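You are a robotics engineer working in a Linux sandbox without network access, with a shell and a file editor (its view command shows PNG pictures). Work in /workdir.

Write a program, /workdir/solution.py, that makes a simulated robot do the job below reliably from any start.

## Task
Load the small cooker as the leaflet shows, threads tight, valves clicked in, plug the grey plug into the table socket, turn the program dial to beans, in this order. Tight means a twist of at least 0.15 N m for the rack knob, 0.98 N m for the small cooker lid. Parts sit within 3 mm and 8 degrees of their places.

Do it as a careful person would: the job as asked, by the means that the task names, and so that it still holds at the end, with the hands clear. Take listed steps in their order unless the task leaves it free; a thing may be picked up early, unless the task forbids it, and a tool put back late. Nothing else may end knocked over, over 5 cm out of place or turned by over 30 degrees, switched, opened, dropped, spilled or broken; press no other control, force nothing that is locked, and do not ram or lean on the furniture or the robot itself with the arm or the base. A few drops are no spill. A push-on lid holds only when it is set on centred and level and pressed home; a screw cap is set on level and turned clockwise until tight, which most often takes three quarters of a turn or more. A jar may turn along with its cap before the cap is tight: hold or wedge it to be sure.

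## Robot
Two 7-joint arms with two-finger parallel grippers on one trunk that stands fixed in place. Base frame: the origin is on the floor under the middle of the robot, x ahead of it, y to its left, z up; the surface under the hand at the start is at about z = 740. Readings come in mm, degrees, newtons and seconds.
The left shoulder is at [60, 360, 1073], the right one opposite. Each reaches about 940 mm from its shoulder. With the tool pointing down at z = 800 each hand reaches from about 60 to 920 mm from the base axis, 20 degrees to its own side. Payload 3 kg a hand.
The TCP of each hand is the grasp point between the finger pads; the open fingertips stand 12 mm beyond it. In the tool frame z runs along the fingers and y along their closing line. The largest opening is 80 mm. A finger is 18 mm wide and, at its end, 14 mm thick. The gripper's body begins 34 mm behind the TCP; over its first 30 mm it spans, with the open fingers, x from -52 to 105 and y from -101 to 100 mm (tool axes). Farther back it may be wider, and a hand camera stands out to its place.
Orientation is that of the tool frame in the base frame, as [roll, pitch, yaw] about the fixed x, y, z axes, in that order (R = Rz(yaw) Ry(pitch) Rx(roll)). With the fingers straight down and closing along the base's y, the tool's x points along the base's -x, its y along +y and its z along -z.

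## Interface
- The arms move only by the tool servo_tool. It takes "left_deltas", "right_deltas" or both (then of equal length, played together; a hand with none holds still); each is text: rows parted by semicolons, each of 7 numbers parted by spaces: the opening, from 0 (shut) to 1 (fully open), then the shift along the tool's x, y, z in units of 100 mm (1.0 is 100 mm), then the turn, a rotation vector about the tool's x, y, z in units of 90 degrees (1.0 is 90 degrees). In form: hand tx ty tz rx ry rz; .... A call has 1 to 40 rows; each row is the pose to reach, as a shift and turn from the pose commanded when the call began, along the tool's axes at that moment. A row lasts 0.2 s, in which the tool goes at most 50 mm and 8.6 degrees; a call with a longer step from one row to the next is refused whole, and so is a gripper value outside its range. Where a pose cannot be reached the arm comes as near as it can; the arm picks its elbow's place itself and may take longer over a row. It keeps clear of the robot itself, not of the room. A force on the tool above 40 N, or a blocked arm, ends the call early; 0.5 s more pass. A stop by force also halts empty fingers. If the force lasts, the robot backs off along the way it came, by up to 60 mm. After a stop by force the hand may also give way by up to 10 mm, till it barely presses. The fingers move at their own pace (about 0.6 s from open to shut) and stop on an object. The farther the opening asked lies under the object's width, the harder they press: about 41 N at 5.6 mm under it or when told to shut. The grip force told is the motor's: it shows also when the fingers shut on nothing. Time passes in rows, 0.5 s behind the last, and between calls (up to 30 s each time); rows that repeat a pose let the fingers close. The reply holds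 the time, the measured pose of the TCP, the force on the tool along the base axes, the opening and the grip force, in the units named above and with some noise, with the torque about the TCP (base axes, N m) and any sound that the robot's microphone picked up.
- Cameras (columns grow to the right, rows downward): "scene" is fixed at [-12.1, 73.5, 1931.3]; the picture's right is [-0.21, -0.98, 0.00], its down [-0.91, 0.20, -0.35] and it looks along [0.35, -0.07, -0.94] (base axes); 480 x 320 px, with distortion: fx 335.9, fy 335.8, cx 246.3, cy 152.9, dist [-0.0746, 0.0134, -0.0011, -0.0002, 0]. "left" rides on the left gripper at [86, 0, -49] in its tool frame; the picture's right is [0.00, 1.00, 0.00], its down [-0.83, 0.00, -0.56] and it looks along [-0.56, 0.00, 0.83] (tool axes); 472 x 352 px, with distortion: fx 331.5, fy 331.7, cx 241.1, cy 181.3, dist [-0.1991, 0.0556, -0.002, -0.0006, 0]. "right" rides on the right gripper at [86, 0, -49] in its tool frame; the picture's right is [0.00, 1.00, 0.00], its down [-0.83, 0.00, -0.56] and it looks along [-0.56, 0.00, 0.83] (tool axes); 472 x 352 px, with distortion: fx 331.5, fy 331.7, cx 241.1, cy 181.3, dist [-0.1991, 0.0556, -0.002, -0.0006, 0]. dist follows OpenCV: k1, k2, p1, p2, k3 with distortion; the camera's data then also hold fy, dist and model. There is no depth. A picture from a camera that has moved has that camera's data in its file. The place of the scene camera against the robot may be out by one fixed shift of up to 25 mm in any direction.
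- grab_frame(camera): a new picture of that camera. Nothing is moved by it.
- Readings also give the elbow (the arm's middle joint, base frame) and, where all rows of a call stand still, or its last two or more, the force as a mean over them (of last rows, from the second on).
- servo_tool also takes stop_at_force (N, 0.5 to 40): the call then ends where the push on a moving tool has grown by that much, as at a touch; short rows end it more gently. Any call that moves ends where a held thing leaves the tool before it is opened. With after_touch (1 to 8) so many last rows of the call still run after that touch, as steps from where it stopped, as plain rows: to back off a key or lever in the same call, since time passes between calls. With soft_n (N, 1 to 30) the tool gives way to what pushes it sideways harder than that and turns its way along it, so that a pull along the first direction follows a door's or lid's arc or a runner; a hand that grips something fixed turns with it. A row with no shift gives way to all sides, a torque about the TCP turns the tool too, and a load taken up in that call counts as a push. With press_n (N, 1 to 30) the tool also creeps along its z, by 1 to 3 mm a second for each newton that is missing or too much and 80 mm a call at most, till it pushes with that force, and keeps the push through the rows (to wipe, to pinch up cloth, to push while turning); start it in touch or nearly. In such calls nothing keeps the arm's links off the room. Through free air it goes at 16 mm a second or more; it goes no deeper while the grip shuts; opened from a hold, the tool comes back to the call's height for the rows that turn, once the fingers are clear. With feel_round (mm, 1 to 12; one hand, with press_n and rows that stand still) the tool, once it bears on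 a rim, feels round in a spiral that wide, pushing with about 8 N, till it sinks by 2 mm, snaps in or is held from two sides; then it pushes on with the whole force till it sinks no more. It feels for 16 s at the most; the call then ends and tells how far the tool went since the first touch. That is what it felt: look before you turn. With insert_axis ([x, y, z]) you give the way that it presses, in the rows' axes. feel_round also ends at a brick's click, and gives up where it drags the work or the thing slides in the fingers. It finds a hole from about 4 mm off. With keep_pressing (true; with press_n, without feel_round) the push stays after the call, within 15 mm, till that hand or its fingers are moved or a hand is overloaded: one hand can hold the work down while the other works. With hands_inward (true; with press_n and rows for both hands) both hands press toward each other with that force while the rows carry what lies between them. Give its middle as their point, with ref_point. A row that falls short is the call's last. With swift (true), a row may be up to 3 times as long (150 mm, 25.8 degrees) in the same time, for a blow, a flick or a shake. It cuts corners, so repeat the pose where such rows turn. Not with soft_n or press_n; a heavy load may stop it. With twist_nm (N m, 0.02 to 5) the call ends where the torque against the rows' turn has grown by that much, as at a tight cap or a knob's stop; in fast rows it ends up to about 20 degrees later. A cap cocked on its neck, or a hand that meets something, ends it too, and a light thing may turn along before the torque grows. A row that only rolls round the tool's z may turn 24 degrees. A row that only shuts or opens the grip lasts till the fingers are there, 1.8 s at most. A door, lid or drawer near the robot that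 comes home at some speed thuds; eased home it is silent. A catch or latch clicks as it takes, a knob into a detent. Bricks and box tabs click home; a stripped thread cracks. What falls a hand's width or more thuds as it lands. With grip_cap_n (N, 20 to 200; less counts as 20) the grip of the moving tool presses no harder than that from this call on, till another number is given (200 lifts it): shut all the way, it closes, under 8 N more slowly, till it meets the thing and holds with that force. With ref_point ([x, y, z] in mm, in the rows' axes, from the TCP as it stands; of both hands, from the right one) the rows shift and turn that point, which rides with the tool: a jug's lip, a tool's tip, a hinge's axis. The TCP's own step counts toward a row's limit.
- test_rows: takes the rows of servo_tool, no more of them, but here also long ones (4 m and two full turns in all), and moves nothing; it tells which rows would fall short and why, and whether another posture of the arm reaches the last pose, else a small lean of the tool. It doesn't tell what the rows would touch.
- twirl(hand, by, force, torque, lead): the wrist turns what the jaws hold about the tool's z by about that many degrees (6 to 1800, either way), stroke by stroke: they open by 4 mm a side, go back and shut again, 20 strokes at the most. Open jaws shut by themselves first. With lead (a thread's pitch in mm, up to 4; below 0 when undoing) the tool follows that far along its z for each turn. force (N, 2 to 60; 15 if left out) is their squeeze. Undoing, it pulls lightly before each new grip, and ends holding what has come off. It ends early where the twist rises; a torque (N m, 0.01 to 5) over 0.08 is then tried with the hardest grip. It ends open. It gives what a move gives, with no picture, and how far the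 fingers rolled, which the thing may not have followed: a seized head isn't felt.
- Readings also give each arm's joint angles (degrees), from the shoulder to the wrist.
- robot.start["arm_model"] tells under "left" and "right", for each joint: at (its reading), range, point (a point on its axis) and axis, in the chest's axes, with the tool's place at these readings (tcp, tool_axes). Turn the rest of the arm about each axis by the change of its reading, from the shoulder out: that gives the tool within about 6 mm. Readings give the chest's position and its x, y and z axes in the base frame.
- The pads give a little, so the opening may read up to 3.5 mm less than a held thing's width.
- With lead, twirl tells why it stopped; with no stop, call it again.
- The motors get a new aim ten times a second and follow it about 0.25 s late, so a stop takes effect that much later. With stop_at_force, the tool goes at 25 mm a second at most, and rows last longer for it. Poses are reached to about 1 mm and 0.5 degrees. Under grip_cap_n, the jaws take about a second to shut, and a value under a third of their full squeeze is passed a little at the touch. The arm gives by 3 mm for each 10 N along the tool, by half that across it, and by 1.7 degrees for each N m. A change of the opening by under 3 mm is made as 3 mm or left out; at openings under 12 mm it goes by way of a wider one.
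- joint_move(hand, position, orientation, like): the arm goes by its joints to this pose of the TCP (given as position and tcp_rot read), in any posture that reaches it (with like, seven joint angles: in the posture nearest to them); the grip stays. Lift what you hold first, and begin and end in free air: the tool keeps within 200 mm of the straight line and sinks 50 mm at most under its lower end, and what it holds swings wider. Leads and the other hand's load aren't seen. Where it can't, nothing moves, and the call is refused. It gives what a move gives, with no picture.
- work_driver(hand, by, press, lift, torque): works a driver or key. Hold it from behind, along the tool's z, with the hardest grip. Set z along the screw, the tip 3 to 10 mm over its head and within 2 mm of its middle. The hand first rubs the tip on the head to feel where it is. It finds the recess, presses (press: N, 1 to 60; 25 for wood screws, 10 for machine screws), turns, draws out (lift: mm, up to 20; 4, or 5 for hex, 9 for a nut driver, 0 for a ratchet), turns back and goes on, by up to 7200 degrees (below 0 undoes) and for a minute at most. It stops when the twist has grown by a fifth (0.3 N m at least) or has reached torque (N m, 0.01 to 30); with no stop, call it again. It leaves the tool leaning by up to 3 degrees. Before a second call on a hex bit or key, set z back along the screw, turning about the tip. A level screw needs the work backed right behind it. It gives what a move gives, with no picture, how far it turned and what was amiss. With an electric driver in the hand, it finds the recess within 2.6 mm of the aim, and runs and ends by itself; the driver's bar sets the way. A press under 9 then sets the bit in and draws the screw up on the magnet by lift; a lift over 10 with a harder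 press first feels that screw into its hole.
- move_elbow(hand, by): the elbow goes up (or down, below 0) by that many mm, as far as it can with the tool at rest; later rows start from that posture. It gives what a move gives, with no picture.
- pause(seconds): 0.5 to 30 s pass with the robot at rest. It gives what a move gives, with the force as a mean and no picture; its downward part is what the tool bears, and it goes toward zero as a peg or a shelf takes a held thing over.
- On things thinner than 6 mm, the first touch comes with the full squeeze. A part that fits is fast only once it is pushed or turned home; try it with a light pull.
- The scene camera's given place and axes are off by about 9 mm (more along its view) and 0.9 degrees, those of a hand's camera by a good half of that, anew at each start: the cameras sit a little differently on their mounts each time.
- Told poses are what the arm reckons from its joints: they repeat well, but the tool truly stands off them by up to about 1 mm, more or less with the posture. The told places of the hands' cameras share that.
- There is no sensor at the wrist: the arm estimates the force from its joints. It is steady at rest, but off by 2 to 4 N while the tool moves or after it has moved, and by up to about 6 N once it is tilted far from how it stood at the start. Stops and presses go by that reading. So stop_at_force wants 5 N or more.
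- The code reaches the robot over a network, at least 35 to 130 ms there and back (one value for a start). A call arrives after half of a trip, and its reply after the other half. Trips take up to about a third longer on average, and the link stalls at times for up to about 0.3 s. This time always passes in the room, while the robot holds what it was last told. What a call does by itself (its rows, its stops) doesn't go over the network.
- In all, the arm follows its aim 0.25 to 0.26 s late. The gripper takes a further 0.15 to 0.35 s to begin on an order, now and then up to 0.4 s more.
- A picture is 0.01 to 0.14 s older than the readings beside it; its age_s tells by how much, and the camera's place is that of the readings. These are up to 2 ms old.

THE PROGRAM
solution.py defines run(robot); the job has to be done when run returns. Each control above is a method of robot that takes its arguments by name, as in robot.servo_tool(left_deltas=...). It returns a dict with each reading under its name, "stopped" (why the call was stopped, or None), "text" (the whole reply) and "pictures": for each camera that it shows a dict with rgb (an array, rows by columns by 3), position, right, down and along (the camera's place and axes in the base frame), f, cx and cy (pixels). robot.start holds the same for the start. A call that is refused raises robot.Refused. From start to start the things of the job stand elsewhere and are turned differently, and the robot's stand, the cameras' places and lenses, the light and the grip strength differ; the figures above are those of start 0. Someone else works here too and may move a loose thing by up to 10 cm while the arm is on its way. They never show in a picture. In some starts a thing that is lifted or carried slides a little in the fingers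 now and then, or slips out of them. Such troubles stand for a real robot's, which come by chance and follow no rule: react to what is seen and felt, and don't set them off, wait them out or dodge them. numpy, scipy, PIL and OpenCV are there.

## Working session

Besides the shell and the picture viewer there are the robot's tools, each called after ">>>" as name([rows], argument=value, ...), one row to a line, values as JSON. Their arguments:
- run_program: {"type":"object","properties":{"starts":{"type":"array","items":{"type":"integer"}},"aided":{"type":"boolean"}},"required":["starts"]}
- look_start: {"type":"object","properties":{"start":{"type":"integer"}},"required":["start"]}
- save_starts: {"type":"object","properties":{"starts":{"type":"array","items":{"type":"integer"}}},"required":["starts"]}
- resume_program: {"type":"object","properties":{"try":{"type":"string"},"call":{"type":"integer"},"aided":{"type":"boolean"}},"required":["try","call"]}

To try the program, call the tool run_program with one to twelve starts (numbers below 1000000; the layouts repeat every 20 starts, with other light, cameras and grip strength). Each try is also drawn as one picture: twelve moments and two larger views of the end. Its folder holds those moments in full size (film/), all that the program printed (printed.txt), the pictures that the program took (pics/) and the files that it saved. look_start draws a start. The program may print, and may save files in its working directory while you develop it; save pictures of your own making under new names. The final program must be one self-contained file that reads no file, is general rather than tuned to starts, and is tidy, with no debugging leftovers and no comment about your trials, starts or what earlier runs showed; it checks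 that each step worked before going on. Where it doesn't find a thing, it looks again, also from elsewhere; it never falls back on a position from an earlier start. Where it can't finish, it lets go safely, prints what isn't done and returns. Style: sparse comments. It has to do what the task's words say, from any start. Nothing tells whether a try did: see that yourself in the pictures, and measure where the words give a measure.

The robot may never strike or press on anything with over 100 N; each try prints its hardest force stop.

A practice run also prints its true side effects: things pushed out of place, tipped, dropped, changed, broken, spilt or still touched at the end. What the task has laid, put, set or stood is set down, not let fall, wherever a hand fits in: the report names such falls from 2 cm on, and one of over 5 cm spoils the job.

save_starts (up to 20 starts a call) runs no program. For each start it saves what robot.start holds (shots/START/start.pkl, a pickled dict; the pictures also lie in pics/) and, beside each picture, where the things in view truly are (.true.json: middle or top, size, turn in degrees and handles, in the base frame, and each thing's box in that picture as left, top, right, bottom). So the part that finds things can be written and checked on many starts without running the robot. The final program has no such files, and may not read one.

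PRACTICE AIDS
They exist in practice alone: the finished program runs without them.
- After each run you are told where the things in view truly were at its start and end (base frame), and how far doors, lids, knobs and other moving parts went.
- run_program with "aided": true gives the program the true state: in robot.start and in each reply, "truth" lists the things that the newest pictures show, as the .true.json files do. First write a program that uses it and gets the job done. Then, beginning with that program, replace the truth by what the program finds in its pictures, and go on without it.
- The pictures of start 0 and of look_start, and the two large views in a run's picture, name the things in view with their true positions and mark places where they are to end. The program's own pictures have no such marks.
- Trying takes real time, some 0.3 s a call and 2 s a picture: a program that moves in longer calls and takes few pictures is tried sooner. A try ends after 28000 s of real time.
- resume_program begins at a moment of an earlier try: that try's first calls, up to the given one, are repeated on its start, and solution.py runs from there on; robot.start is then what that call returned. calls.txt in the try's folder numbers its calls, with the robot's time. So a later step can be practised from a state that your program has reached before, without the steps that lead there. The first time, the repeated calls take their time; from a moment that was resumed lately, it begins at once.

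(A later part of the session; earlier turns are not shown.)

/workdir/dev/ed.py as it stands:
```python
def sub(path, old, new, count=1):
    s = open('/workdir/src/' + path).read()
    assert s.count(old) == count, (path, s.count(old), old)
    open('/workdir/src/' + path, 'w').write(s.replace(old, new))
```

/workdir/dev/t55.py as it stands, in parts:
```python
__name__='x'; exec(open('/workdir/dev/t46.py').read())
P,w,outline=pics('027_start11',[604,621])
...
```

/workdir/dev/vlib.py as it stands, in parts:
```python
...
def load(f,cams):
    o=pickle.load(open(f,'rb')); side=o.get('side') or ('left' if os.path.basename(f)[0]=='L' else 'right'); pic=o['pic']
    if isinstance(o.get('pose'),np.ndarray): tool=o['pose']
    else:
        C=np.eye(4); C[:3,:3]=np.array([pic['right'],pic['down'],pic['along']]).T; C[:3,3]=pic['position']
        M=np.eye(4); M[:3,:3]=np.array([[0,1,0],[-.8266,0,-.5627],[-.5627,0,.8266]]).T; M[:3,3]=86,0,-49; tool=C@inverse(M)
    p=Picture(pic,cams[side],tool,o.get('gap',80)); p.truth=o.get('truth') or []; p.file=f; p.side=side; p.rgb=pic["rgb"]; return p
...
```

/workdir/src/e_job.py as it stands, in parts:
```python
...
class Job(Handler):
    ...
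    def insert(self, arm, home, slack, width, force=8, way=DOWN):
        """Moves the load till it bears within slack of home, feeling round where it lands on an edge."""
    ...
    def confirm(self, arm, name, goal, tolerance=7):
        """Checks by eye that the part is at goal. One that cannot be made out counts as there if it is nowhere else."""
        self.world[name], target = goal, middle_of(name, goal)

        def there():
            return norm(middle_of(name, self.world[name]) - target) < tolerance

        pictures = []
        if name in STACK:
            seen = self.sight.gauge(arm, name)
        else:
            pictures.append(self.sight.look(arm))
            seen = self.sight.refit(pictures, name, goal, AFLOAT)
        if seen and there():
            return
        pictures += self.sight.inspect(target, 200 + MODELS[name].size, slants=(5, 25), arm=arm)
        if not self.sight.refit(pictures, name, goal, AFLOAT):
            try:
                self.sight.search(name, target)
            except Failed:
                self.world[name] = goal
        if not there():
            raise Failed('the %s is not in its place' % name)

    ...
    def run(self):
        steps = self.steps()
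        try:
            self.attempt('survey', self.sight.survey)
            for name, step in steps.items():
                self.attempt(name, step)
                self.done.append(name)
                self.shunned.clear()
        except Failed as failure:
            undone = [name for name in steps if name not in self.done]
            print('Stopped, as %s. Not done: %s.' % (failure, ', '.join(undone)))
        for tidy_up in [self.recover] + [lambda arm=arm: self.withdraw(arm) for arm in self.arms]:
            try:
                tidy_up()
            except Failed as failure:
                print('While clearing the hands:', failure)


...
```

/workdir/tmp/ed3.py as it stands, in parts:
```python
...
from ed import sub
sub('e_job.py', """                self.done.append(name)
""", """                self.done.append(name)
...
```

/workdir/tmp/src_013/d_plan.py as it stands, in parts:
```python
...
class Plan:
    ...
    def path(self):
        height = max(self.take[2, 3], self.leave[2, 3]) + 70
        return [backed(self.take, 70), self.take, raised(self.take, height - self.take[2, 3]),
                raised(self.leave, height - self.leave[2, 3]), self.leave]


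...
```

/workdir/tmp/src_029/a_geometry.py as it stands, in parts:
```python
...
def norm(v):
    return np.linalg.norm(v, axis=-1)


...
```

>>> run_program(starts=[1200,1201,1202,1203,1204,1205,1206,1207,1208,1209], aided=false)

```text
start 1200: the program ran to its end; ended at 1048 s after 497 calls; force stops 0; side effects: none; picture: runs/030_start1200/film.png
truly, at the start (base frame, mm): small inner pot middle [577.0, 296.0, 810.0], turned -80.0 degrees; pan rack middle [324.0, 284.0, 796.0], turned -93.0 degrees; bean pan middle [579.0, 516.0, 761.0], turned -3.0 degrees; rice pan middle [304.0, 503.0, 761.0], turned -37.0 degrees; drip cup middle [307.0, 119.0, 761.0], turned -65.0 degrees; rice spoon middle [429.0, -496.0, 747.0], turned -98.0 degrees; rack knob middle [299.0, 43.0, 751.0], turned -166.0 degrees; small cooker lid middle [345.0, -289.0, 786.0], turned -54.0 degrees; steam valve middle [243.0, 111.0, 752.0], turned 151.0 degrees; float valve middle [430.0, 234.0, 747.0], turned -134.0 degrees; grey plug middle [585.0, -394.0, 752.0], turned -90.0 degrees; table socket middle [691.0, -394.0, 787.0], turned -90.0 degrees; program dial middle [363.0, 26.0, 827.0], turned to 0.0 degrees (shut 0.0, open 210.0); leaflet middle [778.0, 26.0, 1033.0], turned -90.0 degrees; small cooker middle [488.0, 24.0, 832.0], turned -90.0 degrees; small cooker cord middle [576.0, -224.0, 748.0]
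truly, at the end (base frame, mm): drip cup middle [552.0, -93.0, 876.0], turned 28.0 degrees; rice spoon middle [425.0, 144.0, 910.0], turned 28.0 degrees; small cooker lid middle [490.0, 26.0, 972.0], turned -89.0 degrees; steam valve middle [546.0, -9.0, 986.0], turned 155.0 degrees; grey plug middle [670.0, -394.0, 787.0], turned -90.0 degrees; table socket middle [691.0, -394.0, 787.0], turned -90.0 degrees; program dial middle [362.0, 25.0, 827.0], turned to 210.0 degrees (shut 0.0, open 210.0); small cooker middle [488.0, 24.0, 832.0], turned -90.0 degrees
truly, parts that move: program dial turns from 0 (shut) to 210 (open) degrees: 0 at the start, 0 to 210 on the way, 210 at the end

start 1201: the program ran to its end; ended at 1062 s after 514 calls; force stops 0; side effects: none; picture: runs/030_start1201/film.png
truly, at the start (base frame, mm): small inner pot middle [621.0, 239.0, 810.0], turned -94.0 degrees; pan rack middle [376.0, 206.0, 796.0], turned -96.0 degrees; bean pan middle [643.0, 493.0, 761.0], turned 139.0 degrees; rice pan middle [372.0, 478.0, 761.0], turned 114.0 degrees; drip cup middle [351.0, 31.0, 761.0], turned -80.0 degrees; rice spoon middle [470.0, -537.0, 747.0], turned -58.0 degrees; rack knob middle [278.0, 325.0, 751.0], turned 29.0 degrees; small cooker lid middle [401.0, -304.0, 786.0], turned -1.0 degrees; steam valve middle [383.0, -38.0, 752.0], turned -153.0 degrees; grey plug middle [635.0, -444.0, 752.0], turned -90.0 degrees; table socket middle [742.0, -444.0, 787.0], turned -90.0 degrees; program dial middle [413.0, -24.0, 827.0], turned to 0.0 degrees (shut 0.0, open 210.0); small cooker middle [538.0, -26.0, 832.0], turned -90.0 degrees; small cooker cord middle [626.0, -274.0, 748.0]; leaflet middle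 [828.0, -24.0, 1033.0], turned -90.0 degrees; pin block middle [320.0, -59.0, 748.0], turned -90.0 degrees
truly, at the end (base frame, mm): rice spoon middle [477.0, 93.0, 910.0], turned 28.0 degrees; small cooker lid middle [540.0, -24.0, 972.0], turned -90.0 degrees; grey plug middle [720.0, -444.0, 787.0], turned -90.0 degrees; table socket middle [742.0, -444.0, 787.0], turned -90.0 degrees; program dial middle [413.0, -24.0, 827.0], turned to 210.0 degrees (shut 0.0, open 210.0); small cooker middle [538.0, -26.0, 832.0], turned -90.0 degrees; pin block middle [320.0, -59.0, 748.0], turned -90.0 degrees
truly, parts that move: program dial turns from 0 (shut) to 210 (open) degrees: 0 at the start, 0 to 210 on the way, 210 at the end

start 1202: the program ran to its end; ended at 807 s after 336 calls; force stops 0; side effects: none; picture: runs/030_start1202/film.png
truly, at the start (base frame, mm): small inner pot middle [680.0, 189.0, 810.0], turned -93.0 degrees; pan rack middle [451.0, 198.0, 796.0], turned -180.0 degrees; bean pan middle [759.0, 440.0, 761.0], turned -57.0 degrees; rice pan middle [403.0, 422.0, 761.0], turned -149.0 degrees; drip cup middle [421.0, 45.0, 761.0], turned 62.0 degrees; rice spoon middle [562.0, -590.0, 747.0], turned -96.0 degrees; rack knob middle [320.0, 111.0, 751.0], turned 96.0 degrees; small cooker lid middle [432.0, -405.0, 786.0], turned -95.0 degrees; steam valve middle [325.0, -224.0, 752.0], turned -107.0 degrees; float valve middle [413.0, -250.0, 747.0], turned 145.0 degrees; grey plug middle [685.0, -494.0, 752.0], turned -90.0 degrees; table socket middle [792.0, -494.0, 787.0], turned -90.0 degrees; program dial middle [463.0, -74.0, 827.0], turned to 0.0 degrees (shut 0.0, open 210.0); small cooker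 middle [588.0, -76.0, 832.0], turned -90.0 degrees; pin block middle [370.0, -109.0, 748.0], turned -90.0 degrees; small cooker cord middle [677.0, -324.0, 748.0]
truly, at the end (base frame, mm): drip cup middle [652.0, -191.0, 876.0], turned -151.0 degrees; rice spoon middle [525.0, 44.0, 910.0], turned 28.0 degrees; small cooker lid middle [590.0, -74.0, 972.0], turned -90.0 degrees; steam valve middle [646.0, -110.0, 986.0], turned -108.0 degrees; grey plug middle [770.0, -494.0, 787.0], turned -90.0 degrees; table socket middle [792.0, -494.0, 787.0], turned -90.0 degrees; program dial middle [463.0, -74.0, 827.0], turned to 210.0 degrees (shut 0.0, open 210.0); small cooker middle [588.0, -76.0, 832.0], turned -90.0 degrees; pin block middle [370.0, -109.0, 748.0], turned -90.0 degrees
truly, parts that move: program dial turns from 0 (shut) to 210 (open) degrees: 0 at the start, 0 to 210 on the way, 210 at the end

start 1203: the program ran to its end; ended at 1045 s after 486 calls; force stops 0; side effects: none; picture: runs/030_start1203/film.png
truly, at the start (base frame, mm): small inner pot middle [569.0, 177.0, 810.0], turned -92.0 degrees; pan rack middle [345.0, 138.0, 796.0], turned 83.0 degrees; bean pan middle [644.0, 431.0, 761.0], turned 59.0 degrees; rice pan middle [339.0, 321.0, 761.0], turned 88.0 degrees; drip cup middle [332.0, -34.0, 761.0], turned 170.0 degrees; rice spoon middle [325.0, -646.0, 747.0], turned -96.0 degrees; small cooker lid middle [345.0, -439.0, 786.0], turned -54.0 degrees; steam valve middle [338.0, -178.0, 752.0], turned -167.0 degrees; grey plug middle [585.0, -544.0, 752.0], turned -90.0 degrees; table socket middle [692.0, -544.0, 787.0], turned -90.0 degrees; program dial middle [363.0, -124.0, 827.0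], turned to 0.0 degrees (shut 0.0, open 210.0); small cooker middle [488.0, -126.0, 832.0], turned -90.0 degrees; leaflet middle [778.0, -124.0, 1033.0], turned -90.0 degrees; small cooker cord middle [577.0, -374.0, 748.0]
truly, at the end (base frame, mm): drip cup middle [554.0, -240.0, 876.0], turned 29.0 degrees; rice spoon middle [425.0, -6.0, 910.0], turned 29.0 degrees; small cooker lid middle [490.0, -124.0, 972.0], turned -89.0 degrees; steam valve middle [547.0, -159.0, 986.0], turned 23.0 degrees; grey plug middle [670.0, -544.0, 787.0], turned -90.0 degrees; table socket middle [692.0, -544.0, 787.0], turned -90.0 degrees; program dial middle [363.0, -125.0, 827.0], turned to 210.0 degrees (shut 0.0, open 210.0); small cooker middle [488.0, -126.0, 832.0], turned -90.0 degrees; pin block middle [270.0, -159.0, 748.0], turned -90.0 degrees
truly, parts that move: program dial turns from 0 (shut) to 210 (open) degrees: 0 at the start, 0 to 210 on the way, 210 at the end

start 1204: the program ran to its end; ended at 889 s after 397 calls; force stops 0; side effects: none; picture: runs/030_start1204/film.png
truly, at the start (base frame, mm): small inner pot middle [611.0, 245.0, 810.0], turned -87.0 degrees; pan rack middle [331.0, 263.0, 796.0], turned 49.0 degrees; bean pan middle [562.0, 472.0, 761.0], turned -15.0 degrees; rice pan middle [353.0, 493.0, 761.0], turned 98.0 degrees; drip cup middle [329.0, -145.0, 761.0], turned 175.0 degrees; rice spoon middle [487.0, -541.0, 747.0], turned -65.0 degrees; rack knob middle [469.0, 238.0, 751.0], turned -168.0 degrees; small cooker lid middle [390.0, -314.0, 786.0], turned -176.0 degrees; steam valve middle [377.0, -13.0, 752.0], turned -16.0 degrees; grey plug middle [635.0, -444.0, 752.0], turned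 -90.0 degrees; table socket middle [742.0, -444.0, 787.0], turned -90.0 degrees; program dial middle [413.0, -24.0, 827.0], turned to 0.0 degrees (shut 0.0, open 210.0); small cooker cord middle [626.0, -274.0, 748.0]; small cooker middle [538.0, -26.0, 832.0], turned -90.0 degrees; leaflet middle [828.0, -24.0, 1033.0], turned -90.0 degrees; pin block middle [320.0, -59.0, 748.0], turned -90.0 degrees
truly, at the end (base frame, mm): rice spoon middle [478.0, 94.0, 910.0], turned 28.0 degrees; small cooker lid middle [540.0, -24.0, 972.0], turned -90.0 degrees; steam valve middle [596.0, -60.0, 986.0], turned 120.0 degrees; grey plug middle [720.0, -444.0, 787.0], turned -90.0 degrees; table socket middle [742.0, -444.0, 787.0], turned -90.0 degrees; program dial middle [413.0, -24.0, 827.0], turned to 210.0 degrees (shut 0.0, open 210.0); small cooker middle [538.0, -26.0, 832.0], turned -90.0 degrees; pin block middle [320.0, -59.0, 748.0], turned -90.0 degrees
truly, parts that move: program dial turns from 0 (shut) to 210 (open) degrees: 0 at the start, 0 to 210 on the way, 210 at the end

start 1205: the program ran to its end; ended at 838 s after 362 calls; force stops 0; side effects: none; picture: runs/030_start1205/film.png
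truly, at the start (base frame, mm): small inner pot middle [752.0, 249.0, 810.0], turned -88.0 degrees; pan rack middle [537.0, 251.0, 796.0], turned -6.0 degrees; bean pan middle [681.0, 486.0, 761.0], turned 138.0 degrees; rice pan middle [409.0, 499.0, 761.0], turned -52.0 degrees; drip cup middle [382.0, 110.0, 761.0], turned 23.0 degrees; rice spoon middle [569.0, -526.0, 747.0], turned -82.0 degrees; rack knob middle [459.0, 124.0, 751.0], turned 70.0 degrees; small cooker lid middle [492.0, -335.0, 786.0], turned -79.0 degrees; steam valve middle [474.0, 44.0, 752.0], turned -30.0 degrees; grey plug middle [735.0, -444.0, 752.0], turned -90.0 degrees; table socket middle [842.0, -444.0, 787.0], turned -90.0 degrees; program dial middle [513.0, -24.0, 827.0], turned to 0.0 degrees (shut 0.0, open 210.0); small cooker middle [638.0, -26.0, 832.0], turned -90.0 degrees; pin block middle [420.0, -59.0, 748.0], turned -90.0 degrees; small cooker cord middle [727.0, -274.0, 748.0]; leaflet middle [928.0, -24.0, 1033.0], turned -90.0 degrees
truly, at the end (base frame, mm): drip cup middle [703.0, -141.0, 876.0], turned -152.0 degrees; rice spoon middle [577.0, 94.0, 910.0], turned 28.0 degrees; small cooker lid middle [640.0, -24.0, 972.0], turned -90.0 degrees; steam valve middle [696.0, -59.0, 986.0], turned 90.0 degrees; grey plug middle [820.0, -444.0, 787.0], turned -90.0 degrees; table socket middle [842.0, -444.0, 787.0], turned -90.0 degrees; program dial middle [513.0, -24.0, 827.0], turned to 210.0 degrees (shut 0.0, open 210.0); small cooker middle [638.0, -26.0, 832.0], turned -90.0 degrees; pin block middle [420.0, -59.0, 748.0], turned -90.0 degrees
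truly, parts that move: program dial turns from 0 (shut) to 210 (open) degrees: 0 at the start, 0 to 210 on the way, 210 at the end

start 1206: the program ran to its end; ended at 969 s after 441 calls; force stops 0; side effects: none; picture: runs/030_start1206/film.png
truly, at the start (base frame, mm): small inner pot middle [603.0, 246.0, 810.0], turned -90.0 degrees; pan rack middle [377.0, 213.0, 796.0], turned -4.0 degrees; bean pan middle [582.0, 456.0, 761.0], turned 175.0 degrees; rice pan middle [372.0, 460.0, 761.0], turned -108.0 degrees; drip cup middle [379.0, -167.0, 761.0], turned 123.0 degrees; rice spoon middle [476.0, -558.0, 747.0], turned -103.0 degrees; rack knob middle [360.0, 23.0, 751.0], turned 33.0 degrees; small cooker lid middle [391.0, -345.0, 786.0], turned 91.0 degrees; steam valve middle [299.0, 101.0, 752.0], turned 109.0 degrees; grey plug middle [635.0, -444.0, 752.0], turned -90.0 degrees; table socket middle [742.0, -444.0, 787.0], turned -90.0 degrees; program dial middle [413.0, -24.0, 827.0], turned to 0.0 degrees (shut 0.0, open 210.0); leaflet middle [828.0, -24.0, 1033.0], turned -90.0 degrees; small cooker middle [538.0, -26.0, 832.0], turned -90.0 degrees; small cooker cord middle [626.0, -274.0, 748.0]
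truly, at the end (base frame, mm): drip cup middle [602.0, -142.0, 876.0], turned -153.0 degrees; rice spoon middle [477.0, 94.0, 910.0], turned 28.0 degrees; small cooker lid middle [540.0, -24.0, 972.0], turned -90.0 degrees; steam valve middle [596.0, -60.0, 986.0], turned 108.0 degrees; grey plug middle [720.0, -444.0, 787.0], turned -90.0 degrees; table socket middle [742.0, -444.0, 787.0], turned -90.0 degrees; program dial middle [413.0, -24.0, 827.0], turned to 210.0 degrees (shut 0.0, open 210.0); small cooker middle [538.0, -26.0, 832.0], turned -90.0 degrees
truly, parts that move: program dial turns from 0 (shut) to 210 (open) degrees: 0 at the start, 0 to 210 on the way, 210 at the end

start 1207: the program ran to its end; ended at 855 s after 386 calls; force stops 0; side effects: none; picture: runs/030_start1207/film.png
truly, at the start (base frame, mm): small inner pot middle [698.0, 252.0, 810.0], turned -94.0 degrees; pan rack middle [493.0, 270.0, 796.0], turned -81.0 degrees; bean pan middle [625.0, 500.0, 761.0], turned -16.0 degrees; rice pan middle [427.0, 470.0, 761.0], turned -90.0 degrees; drip cup middle [428.0, -15.0, 761.0], turned 1.0 degrees; rice spoon middle [448.0, -548.0, 747.0], turned -79.0 degrees; rack knob middle [362.0, 114.0, 751.0], turned -123.0 degrees; small cooker lid middle [445.0, -339.0, 786.0], turned -54.0 degrees; steam valve middle [317.0, 35.0, 752.0], turned 22.0 degrees; grey plug middle [685.0, -444.0, 752.0], turned -90.0 degrees; table socket middle [792.0, -444.0, 787.0], turned -90.0 degrees; program dial middle [463.0, -24.0, 827.0], turned to 0.0 degrees (shut 0.0, open 210.0); small cooker middle [588.0, -26.0, 832.0], turned -90.0 degrees; small cooker cord middle [677.0, -274.0, 748.0]; leaflet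 middle [878.0, -24.0, 1033.0], turned -90.0 degrees; pin block middle [370.0, -59.0, 748.0], turned -90.0 degrees
truly, at the end (base frame, mm): drip cup middle [653.0, -142.0, 876.0], turned 29.0 degrees; rice spoon middle [525.0, 94.0, 910.0], turned 29.0 degrees; small cooker lid middle [590.0, -24.0, 972.0], turned -89.0 degrees; steam valve middle [646.0, -60.0, 986.0], turned 28.0 degrees; grey plug middle [770.0, -444.0, 787.0], turned -90.0 degrees; table socket middle [792.0, -444.0, 787.0], turned -90.0 degrees; program dial middle [463.0, -25.0, 827.0], turned to 210.0 degrees (shut 0.0, open 210.0); small cooker middle [588.0, -26.0, 832.0], turned -90.0 degrees; pin block middle [370.0, -59.0, 748.0], turned -90.0 degrees
truly, parts that move: program dial turns from 0 (shut) to 210 (open) degrees: 0 at the start, 0 to 210 on the way, 210 at the end

start 1208: the program ran to its end; ended at 982 s after 433 calls; force stops 0; side effects: none; picture: runs/030_start1208/film.png
truly, at the start (base frame, mm): small inner pot middle [562.0, 262.0, 810.0], turned -103.0 degrees; pan rack middle [319.0, 231.0, 796.0], turned 44.0 degrees; bean pan middle [668.0, 526.0, 761.0], turned -170.0 degrees; rice pan middle [282.0, 495.0, 761.0], turned 46.0 degrees; drip cup middle [311.0, -144.0, 761.0], turned -166.0 degrees; rice spoon middle [369.0, -559.0, 747.0], turned -105.0 degrees; rack knob middle [328.0, -71.0, 751.0], turned -46.0 degrees; small cooker lid middle [345.0, -339.0, 786.0], turned -54.0 degrees; steam valve middle [244.0, 22.0, 752.0], turned -157.0 degrees; grey plug middle [585.0, -444.0, 752.0], turned -90.0 degrees; table socket middle [691.0, -444.0, 787.0], turned -90.0 degrees; program dial middle [363.0, -24.0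, 827.0], turned to 0.0 degrees (shut 0.0, open 210.0); small cooker middle [488.0, -26.0, 832.0], turned -90.0 degrees; leaflet middle [778.0, -24.0, 1033.0], turned -90.0 degrees; small cooker cord middle [576.0, -274.0, 748.0]; pin block middle [270.0, -59.0, 748.0], turned -90.0 degrees
truly, at the end (base frame, mm): rice spoon middle [427.0, 93.0, 910.0], turned 28.0 degrees; small cooker lid middle [491.0, -25.0, 972.0], turned -90.0 degrees; steam valve middle [547.0, -61.0, 986.0], turned -157.0 degrees; grey plug middle [670.0, -444.0, 787.0], turned -90.0 degrees; table socket middle [691.0, -444.0, 787.0], turned -90.0 degrees; program dial middle [363.0, -25.0, 827.0], turned to 210.0 degrees (shut 0.0, open 210.0); small cooker middle [489.0, -28.0, 832.0], turned -90.0 degrees; pin block middle [270.0, -59.0, 748.0], turned -90.0 degrees
truly, parts that move: program dial turns from 0 (shut) to 210 (open) degrees: 0 at the start, 0 to 210 on the way, 210 at the end

start 1209: the program ran to its end; ended at 999 s after 440 calls; force stops 0; side effects: none; picture: runs/030_start1209/film.png
truly, at the start (base frame, mm): small inner pot middle [576.0, 211.0, 810.0], turned 0.0 degrees; pan rack middle [299.0, 191.0, 796.0], turned 1.0 degrees; bean pan middle [718.0, 423.0, 761.0], turned 86.0 degrees; rice pan middle [328.0, 419.0, 761.0], turned 46.0 degrees; drip cup middle [266.0, 79.0, 761.0], turned -57.0 degrees; rack knob middle [324.0, 71.0, 751.0], turned -78.0 degrees; small cooker lid middle [345.0, -389.0, 786.0], turned -54.0 degrees; steam valve middle [334.0, -87.0, 752.0], turned 53.0 degrees; grey plug middle [585.0, -494.0, 752.0], turned -90.0 degrees; table socket middle [691.0, -494.0, 787.0], turned -90.0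 degrees; program dial middle [363.0, -74.0, 827.0], turned to 0.0 degrees (shut 0.0, open 210.0); leaflet middle [778.0, -74.0, 1033.0], turned -90.0 degrees; small cooker cord middle [576.0, -324.0, 748.0]; small cooker middle [488.0, -76.0, 832.0], turned -90.0 degrees
truly, at the end (base frame, mm): drip cup middle [552.0, -191.0, 876.0], turned 28.0 degrees; rice spoon middle [426.0, 44.0, 910.0], turned 28.0 degrees; small cooker lid middle [490.0, -74.0, 972.0], turned -89.0 degrees; steam valve middle [546.0, -109.0, 986.0], turned -79.0 degrees; grey plug middle [670.0, -494.0, 787.0], turned -90.0 degrees; table socket middle [691.0, -494.0, 787.0], turned -90.0 degrees; program dial middle [363.0, -74.0, 827.0], turned to 210.0 degrees (shut 0.0, open 210.0); small cooker middle [488.0, -76.0, 832.0], turned -90.0 degrees
truly, parts that move: program dial turns from 0 (shut) to 210 (open) degrees: 0 at the start, 0 to 210 on the way, 210 at the end
```

View /workdir/runs/030_start1201/film.png

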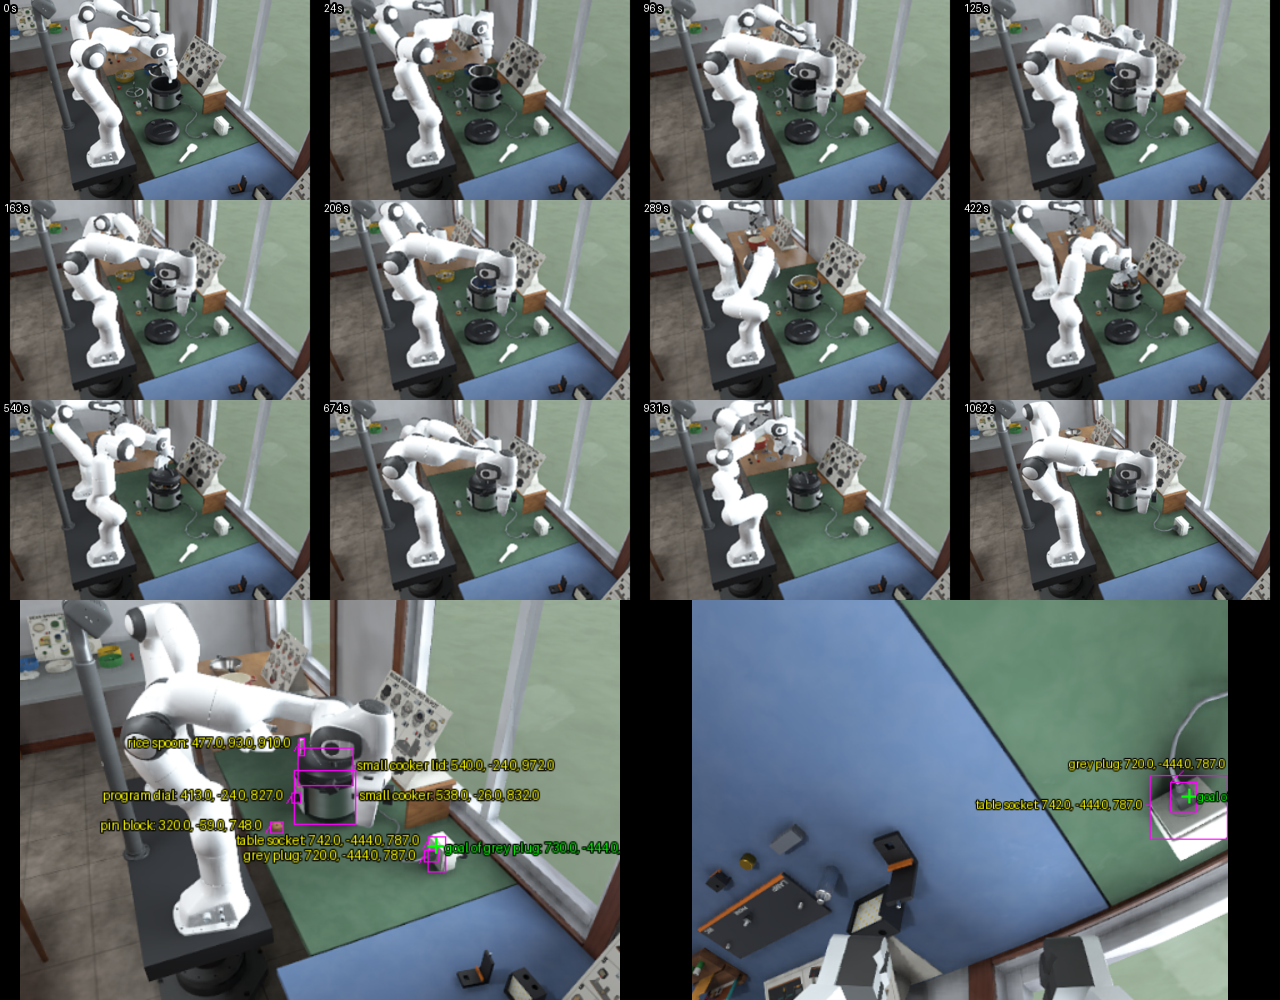

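```bash
cd /workdir; ls runs/030_start1201 runs/030_start1201/film; ls runs/030_start1201/pics | tail -5; wc -c runs/030_*/printed.txt; head -3 runs/030_start1201/calls.txt | cut -c1-300; grep -a -c . runs/030_start1201/calls.txt
```

```text
runs/030_start1201:
calls.txt
film
film.png
pics
printed.txt
solution.py

runs/030_start1201/film:
00_0s.png
01_24s.png
02_96s.png
03_125s.png
04_163s.png
05_206s.png
06_289s.png
07_422s.png
08_540s.png
09_674s.png
10_931s.png
11_1062s.png
541_left.png
550_left.json
550_left.png
558_left.json
558_left.png
0 runs/030_start1200/printed.txt
0 runs/030_start1201/printed.txt
0 runs/030_start1202/printed.txt
0 runs/030_start1203/printed.txt
0 runs/030_start1204/printed.txt
0 runs/030_start1205/printed.txt
0 runs/030_start1206/printed.txt
0 runs/030_start1207/printed.txt
0 runs/030_start1208/printed.txt
0 runs/030_start1209/printed.txt
0 total
1 0.1 s test_rows
2 3.0 s servo_tool
3 3.1 s test_rows
514
```

```bash
cd /workdir; export OMP_NUM_THREADS=1; cat > dev/ends.py <<'E'
import sys, glob, json, cv2, numpy as np, re
T=np.array
def rows(run):
    P=[]
    for f in sorted(glob.glob(run+'/pics/*_[lr]*.png'),key=lambda f:int(f.split('/')[-1].split('_')[0])):
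        j=json.load(open(f[:-4]+'.json')); P.append((f,T(j['position']),T(j['along'])))
    return P
def hit(p,z): return p[1]+p[2]*(z-p[1][2])/p[2][2]
L=[]
for run in sys.argv[1:]:
    P=rows(run)
    top=[p for p in P if p[2][2]<-.995 and abs(p[1][2]-1215)<12]
    C=top[-1][1]
    i=max(k for k,p in enumerate(P) if p is top[-1])
    def last(target,dmax,n=-1):
        c=[p for p in P[i+1:] if np.linalg.norm(np.cross(target-p[1],p[2]))<dmax and np.linalg.norm(target-p[1])<330]
        return c[n] if c else P[-1]
    pick=[top[-1], last(T([C[0]+56,C[1]+41,984]),45), last(T([C[0]+63,C[1]-117,876]),45), last(T([C[0]-63,C[1]+118,910]),12), P[-1]]
    ims=[]
    for p in pick:
        im=cv2.imread(p[0])[::-1,::-1]; im=cv2.resize((255*(im/255.)**.75).astype(np.uint8),(354,264),interpolation=cv2.INTER_AREA)
        cv2.putText(im,run[-4:]+' '+p[0].split('/')[-1][:-4],(3,12),0,.45,(0,255,255),1); ims.append(im)
    L.append(np.hstack(ims))
cv2.imwrite('/workdir/tmp/m.png',np.vstack(L))
E
python dev/ends.py runs/030_start120[0-4]; cp tmp/m.png tmp/m1.png; python dev/ends.py runs/030_start120[5-9]
```

```text
(no output)
```

View /workdir/tmp/m1.png

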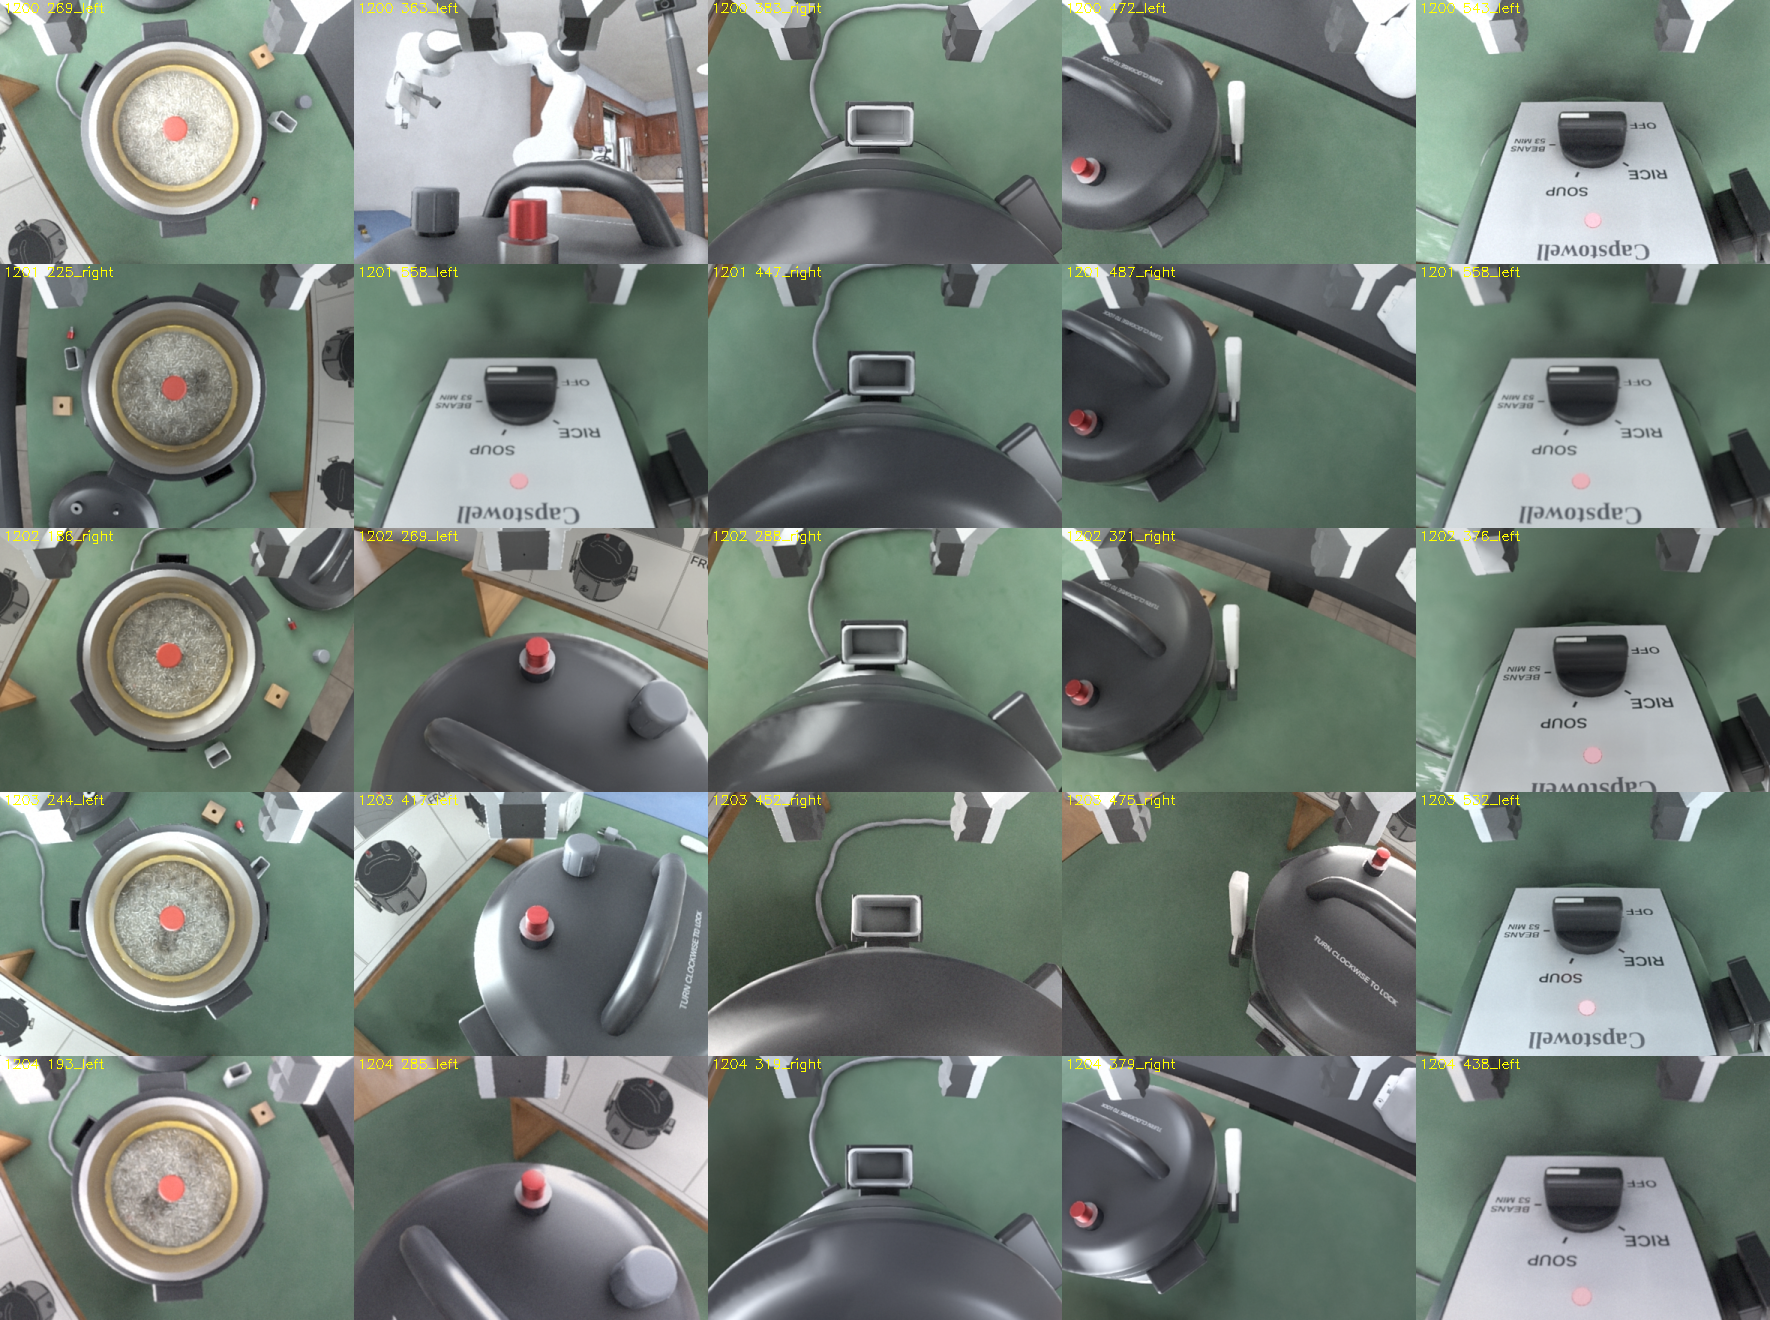

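View /workdir/tmp/m.png

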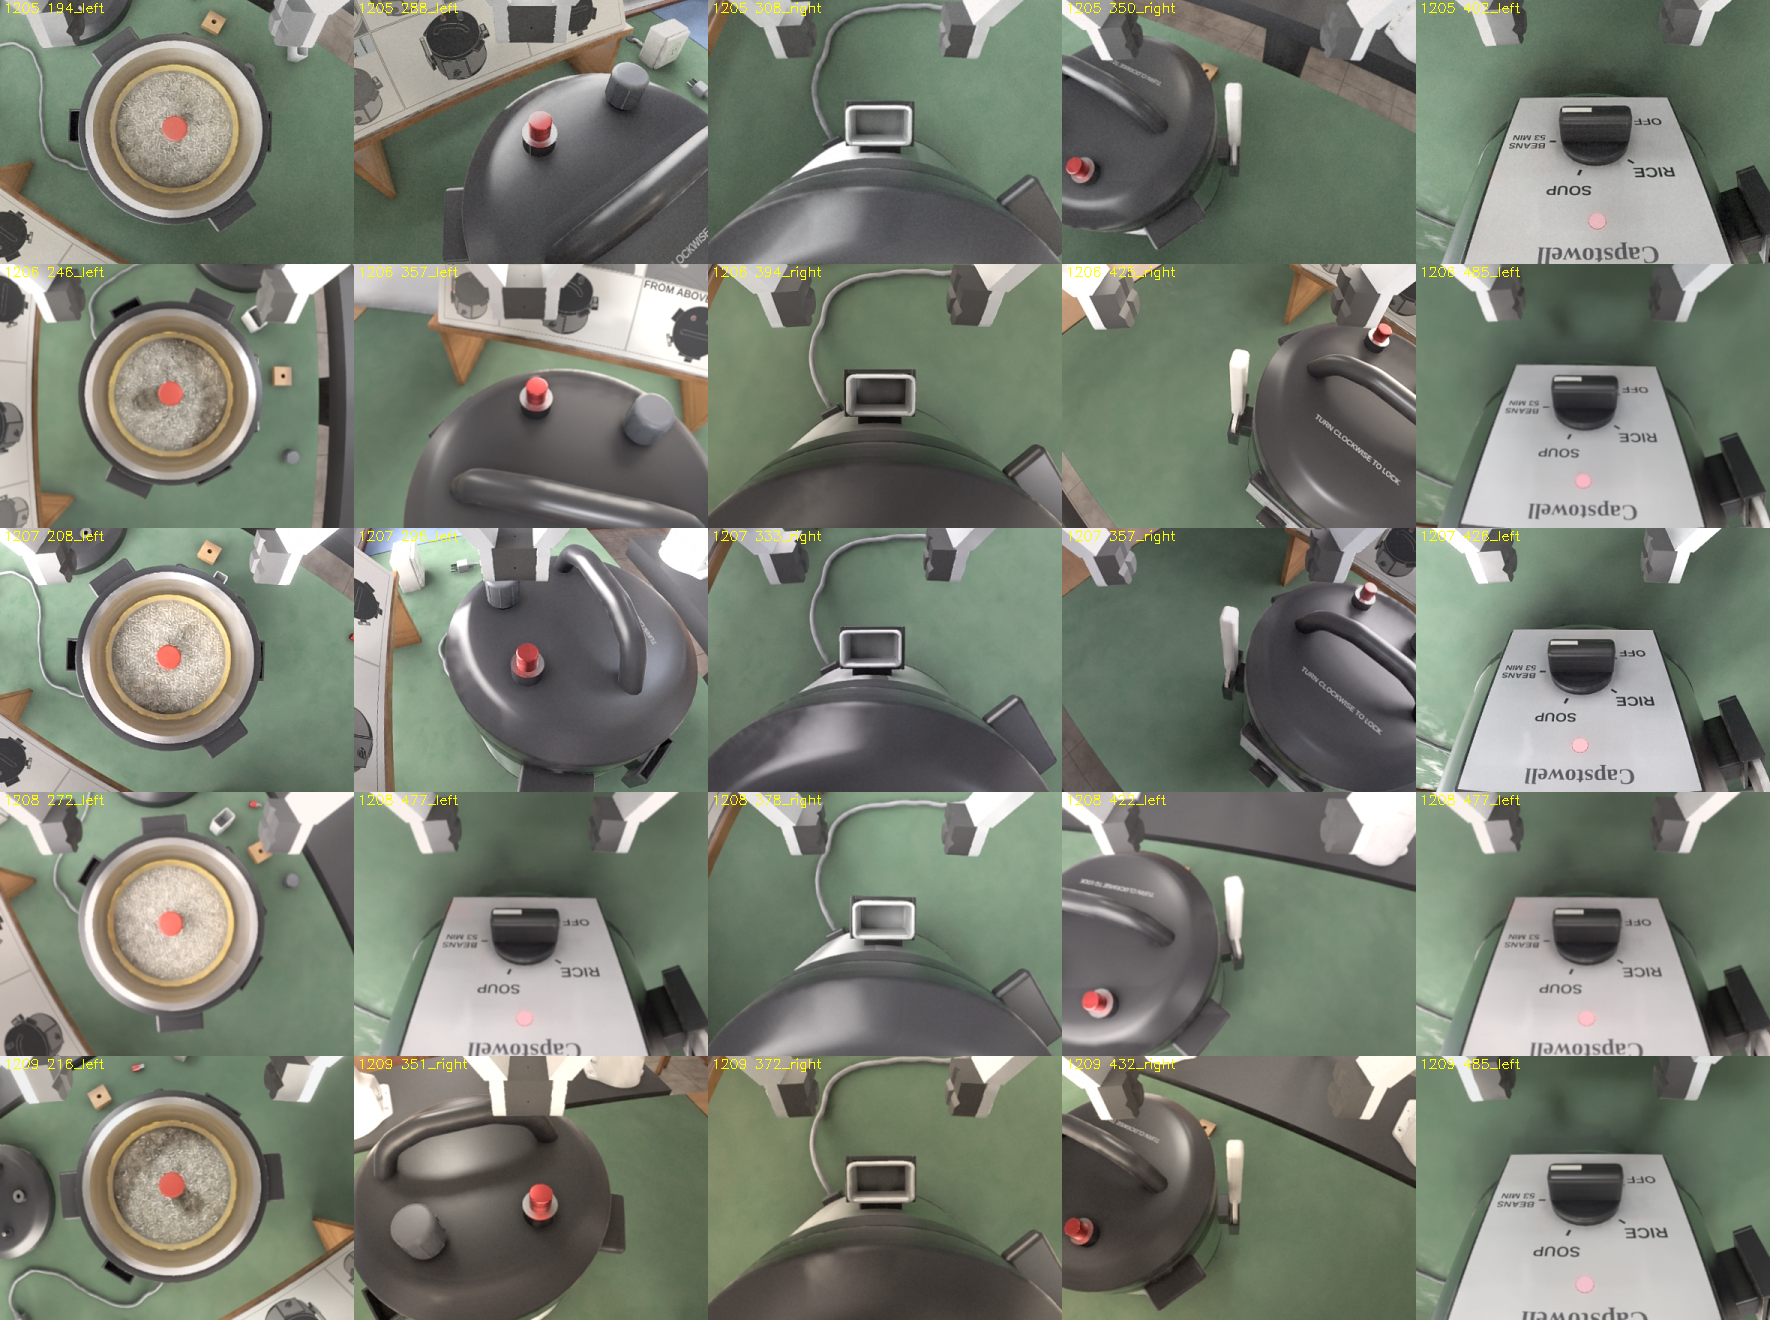

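```bash
cd /workdir; python - <<'E'
import sys; sys.path.insert(0,'/workdir/dev')
from ed import sub
sub('e_job.py',"""            except Failed:
                if tries == 5:
                    raise
""","""            except Failed as failure:
                if tries == 5:
                    raise
                print('Trying again, as %s.' % failure)
""")
E
dev/build.sh; cp solution.py tmp/final_031.py; diff tmp/final_030.py solution.py
```

```text
2198 solution.py
2167c2167
<             except Failed:
---
>             except Failed as failure:
2169a2170
>                 print('Trying again, as %s.' % failure)
```

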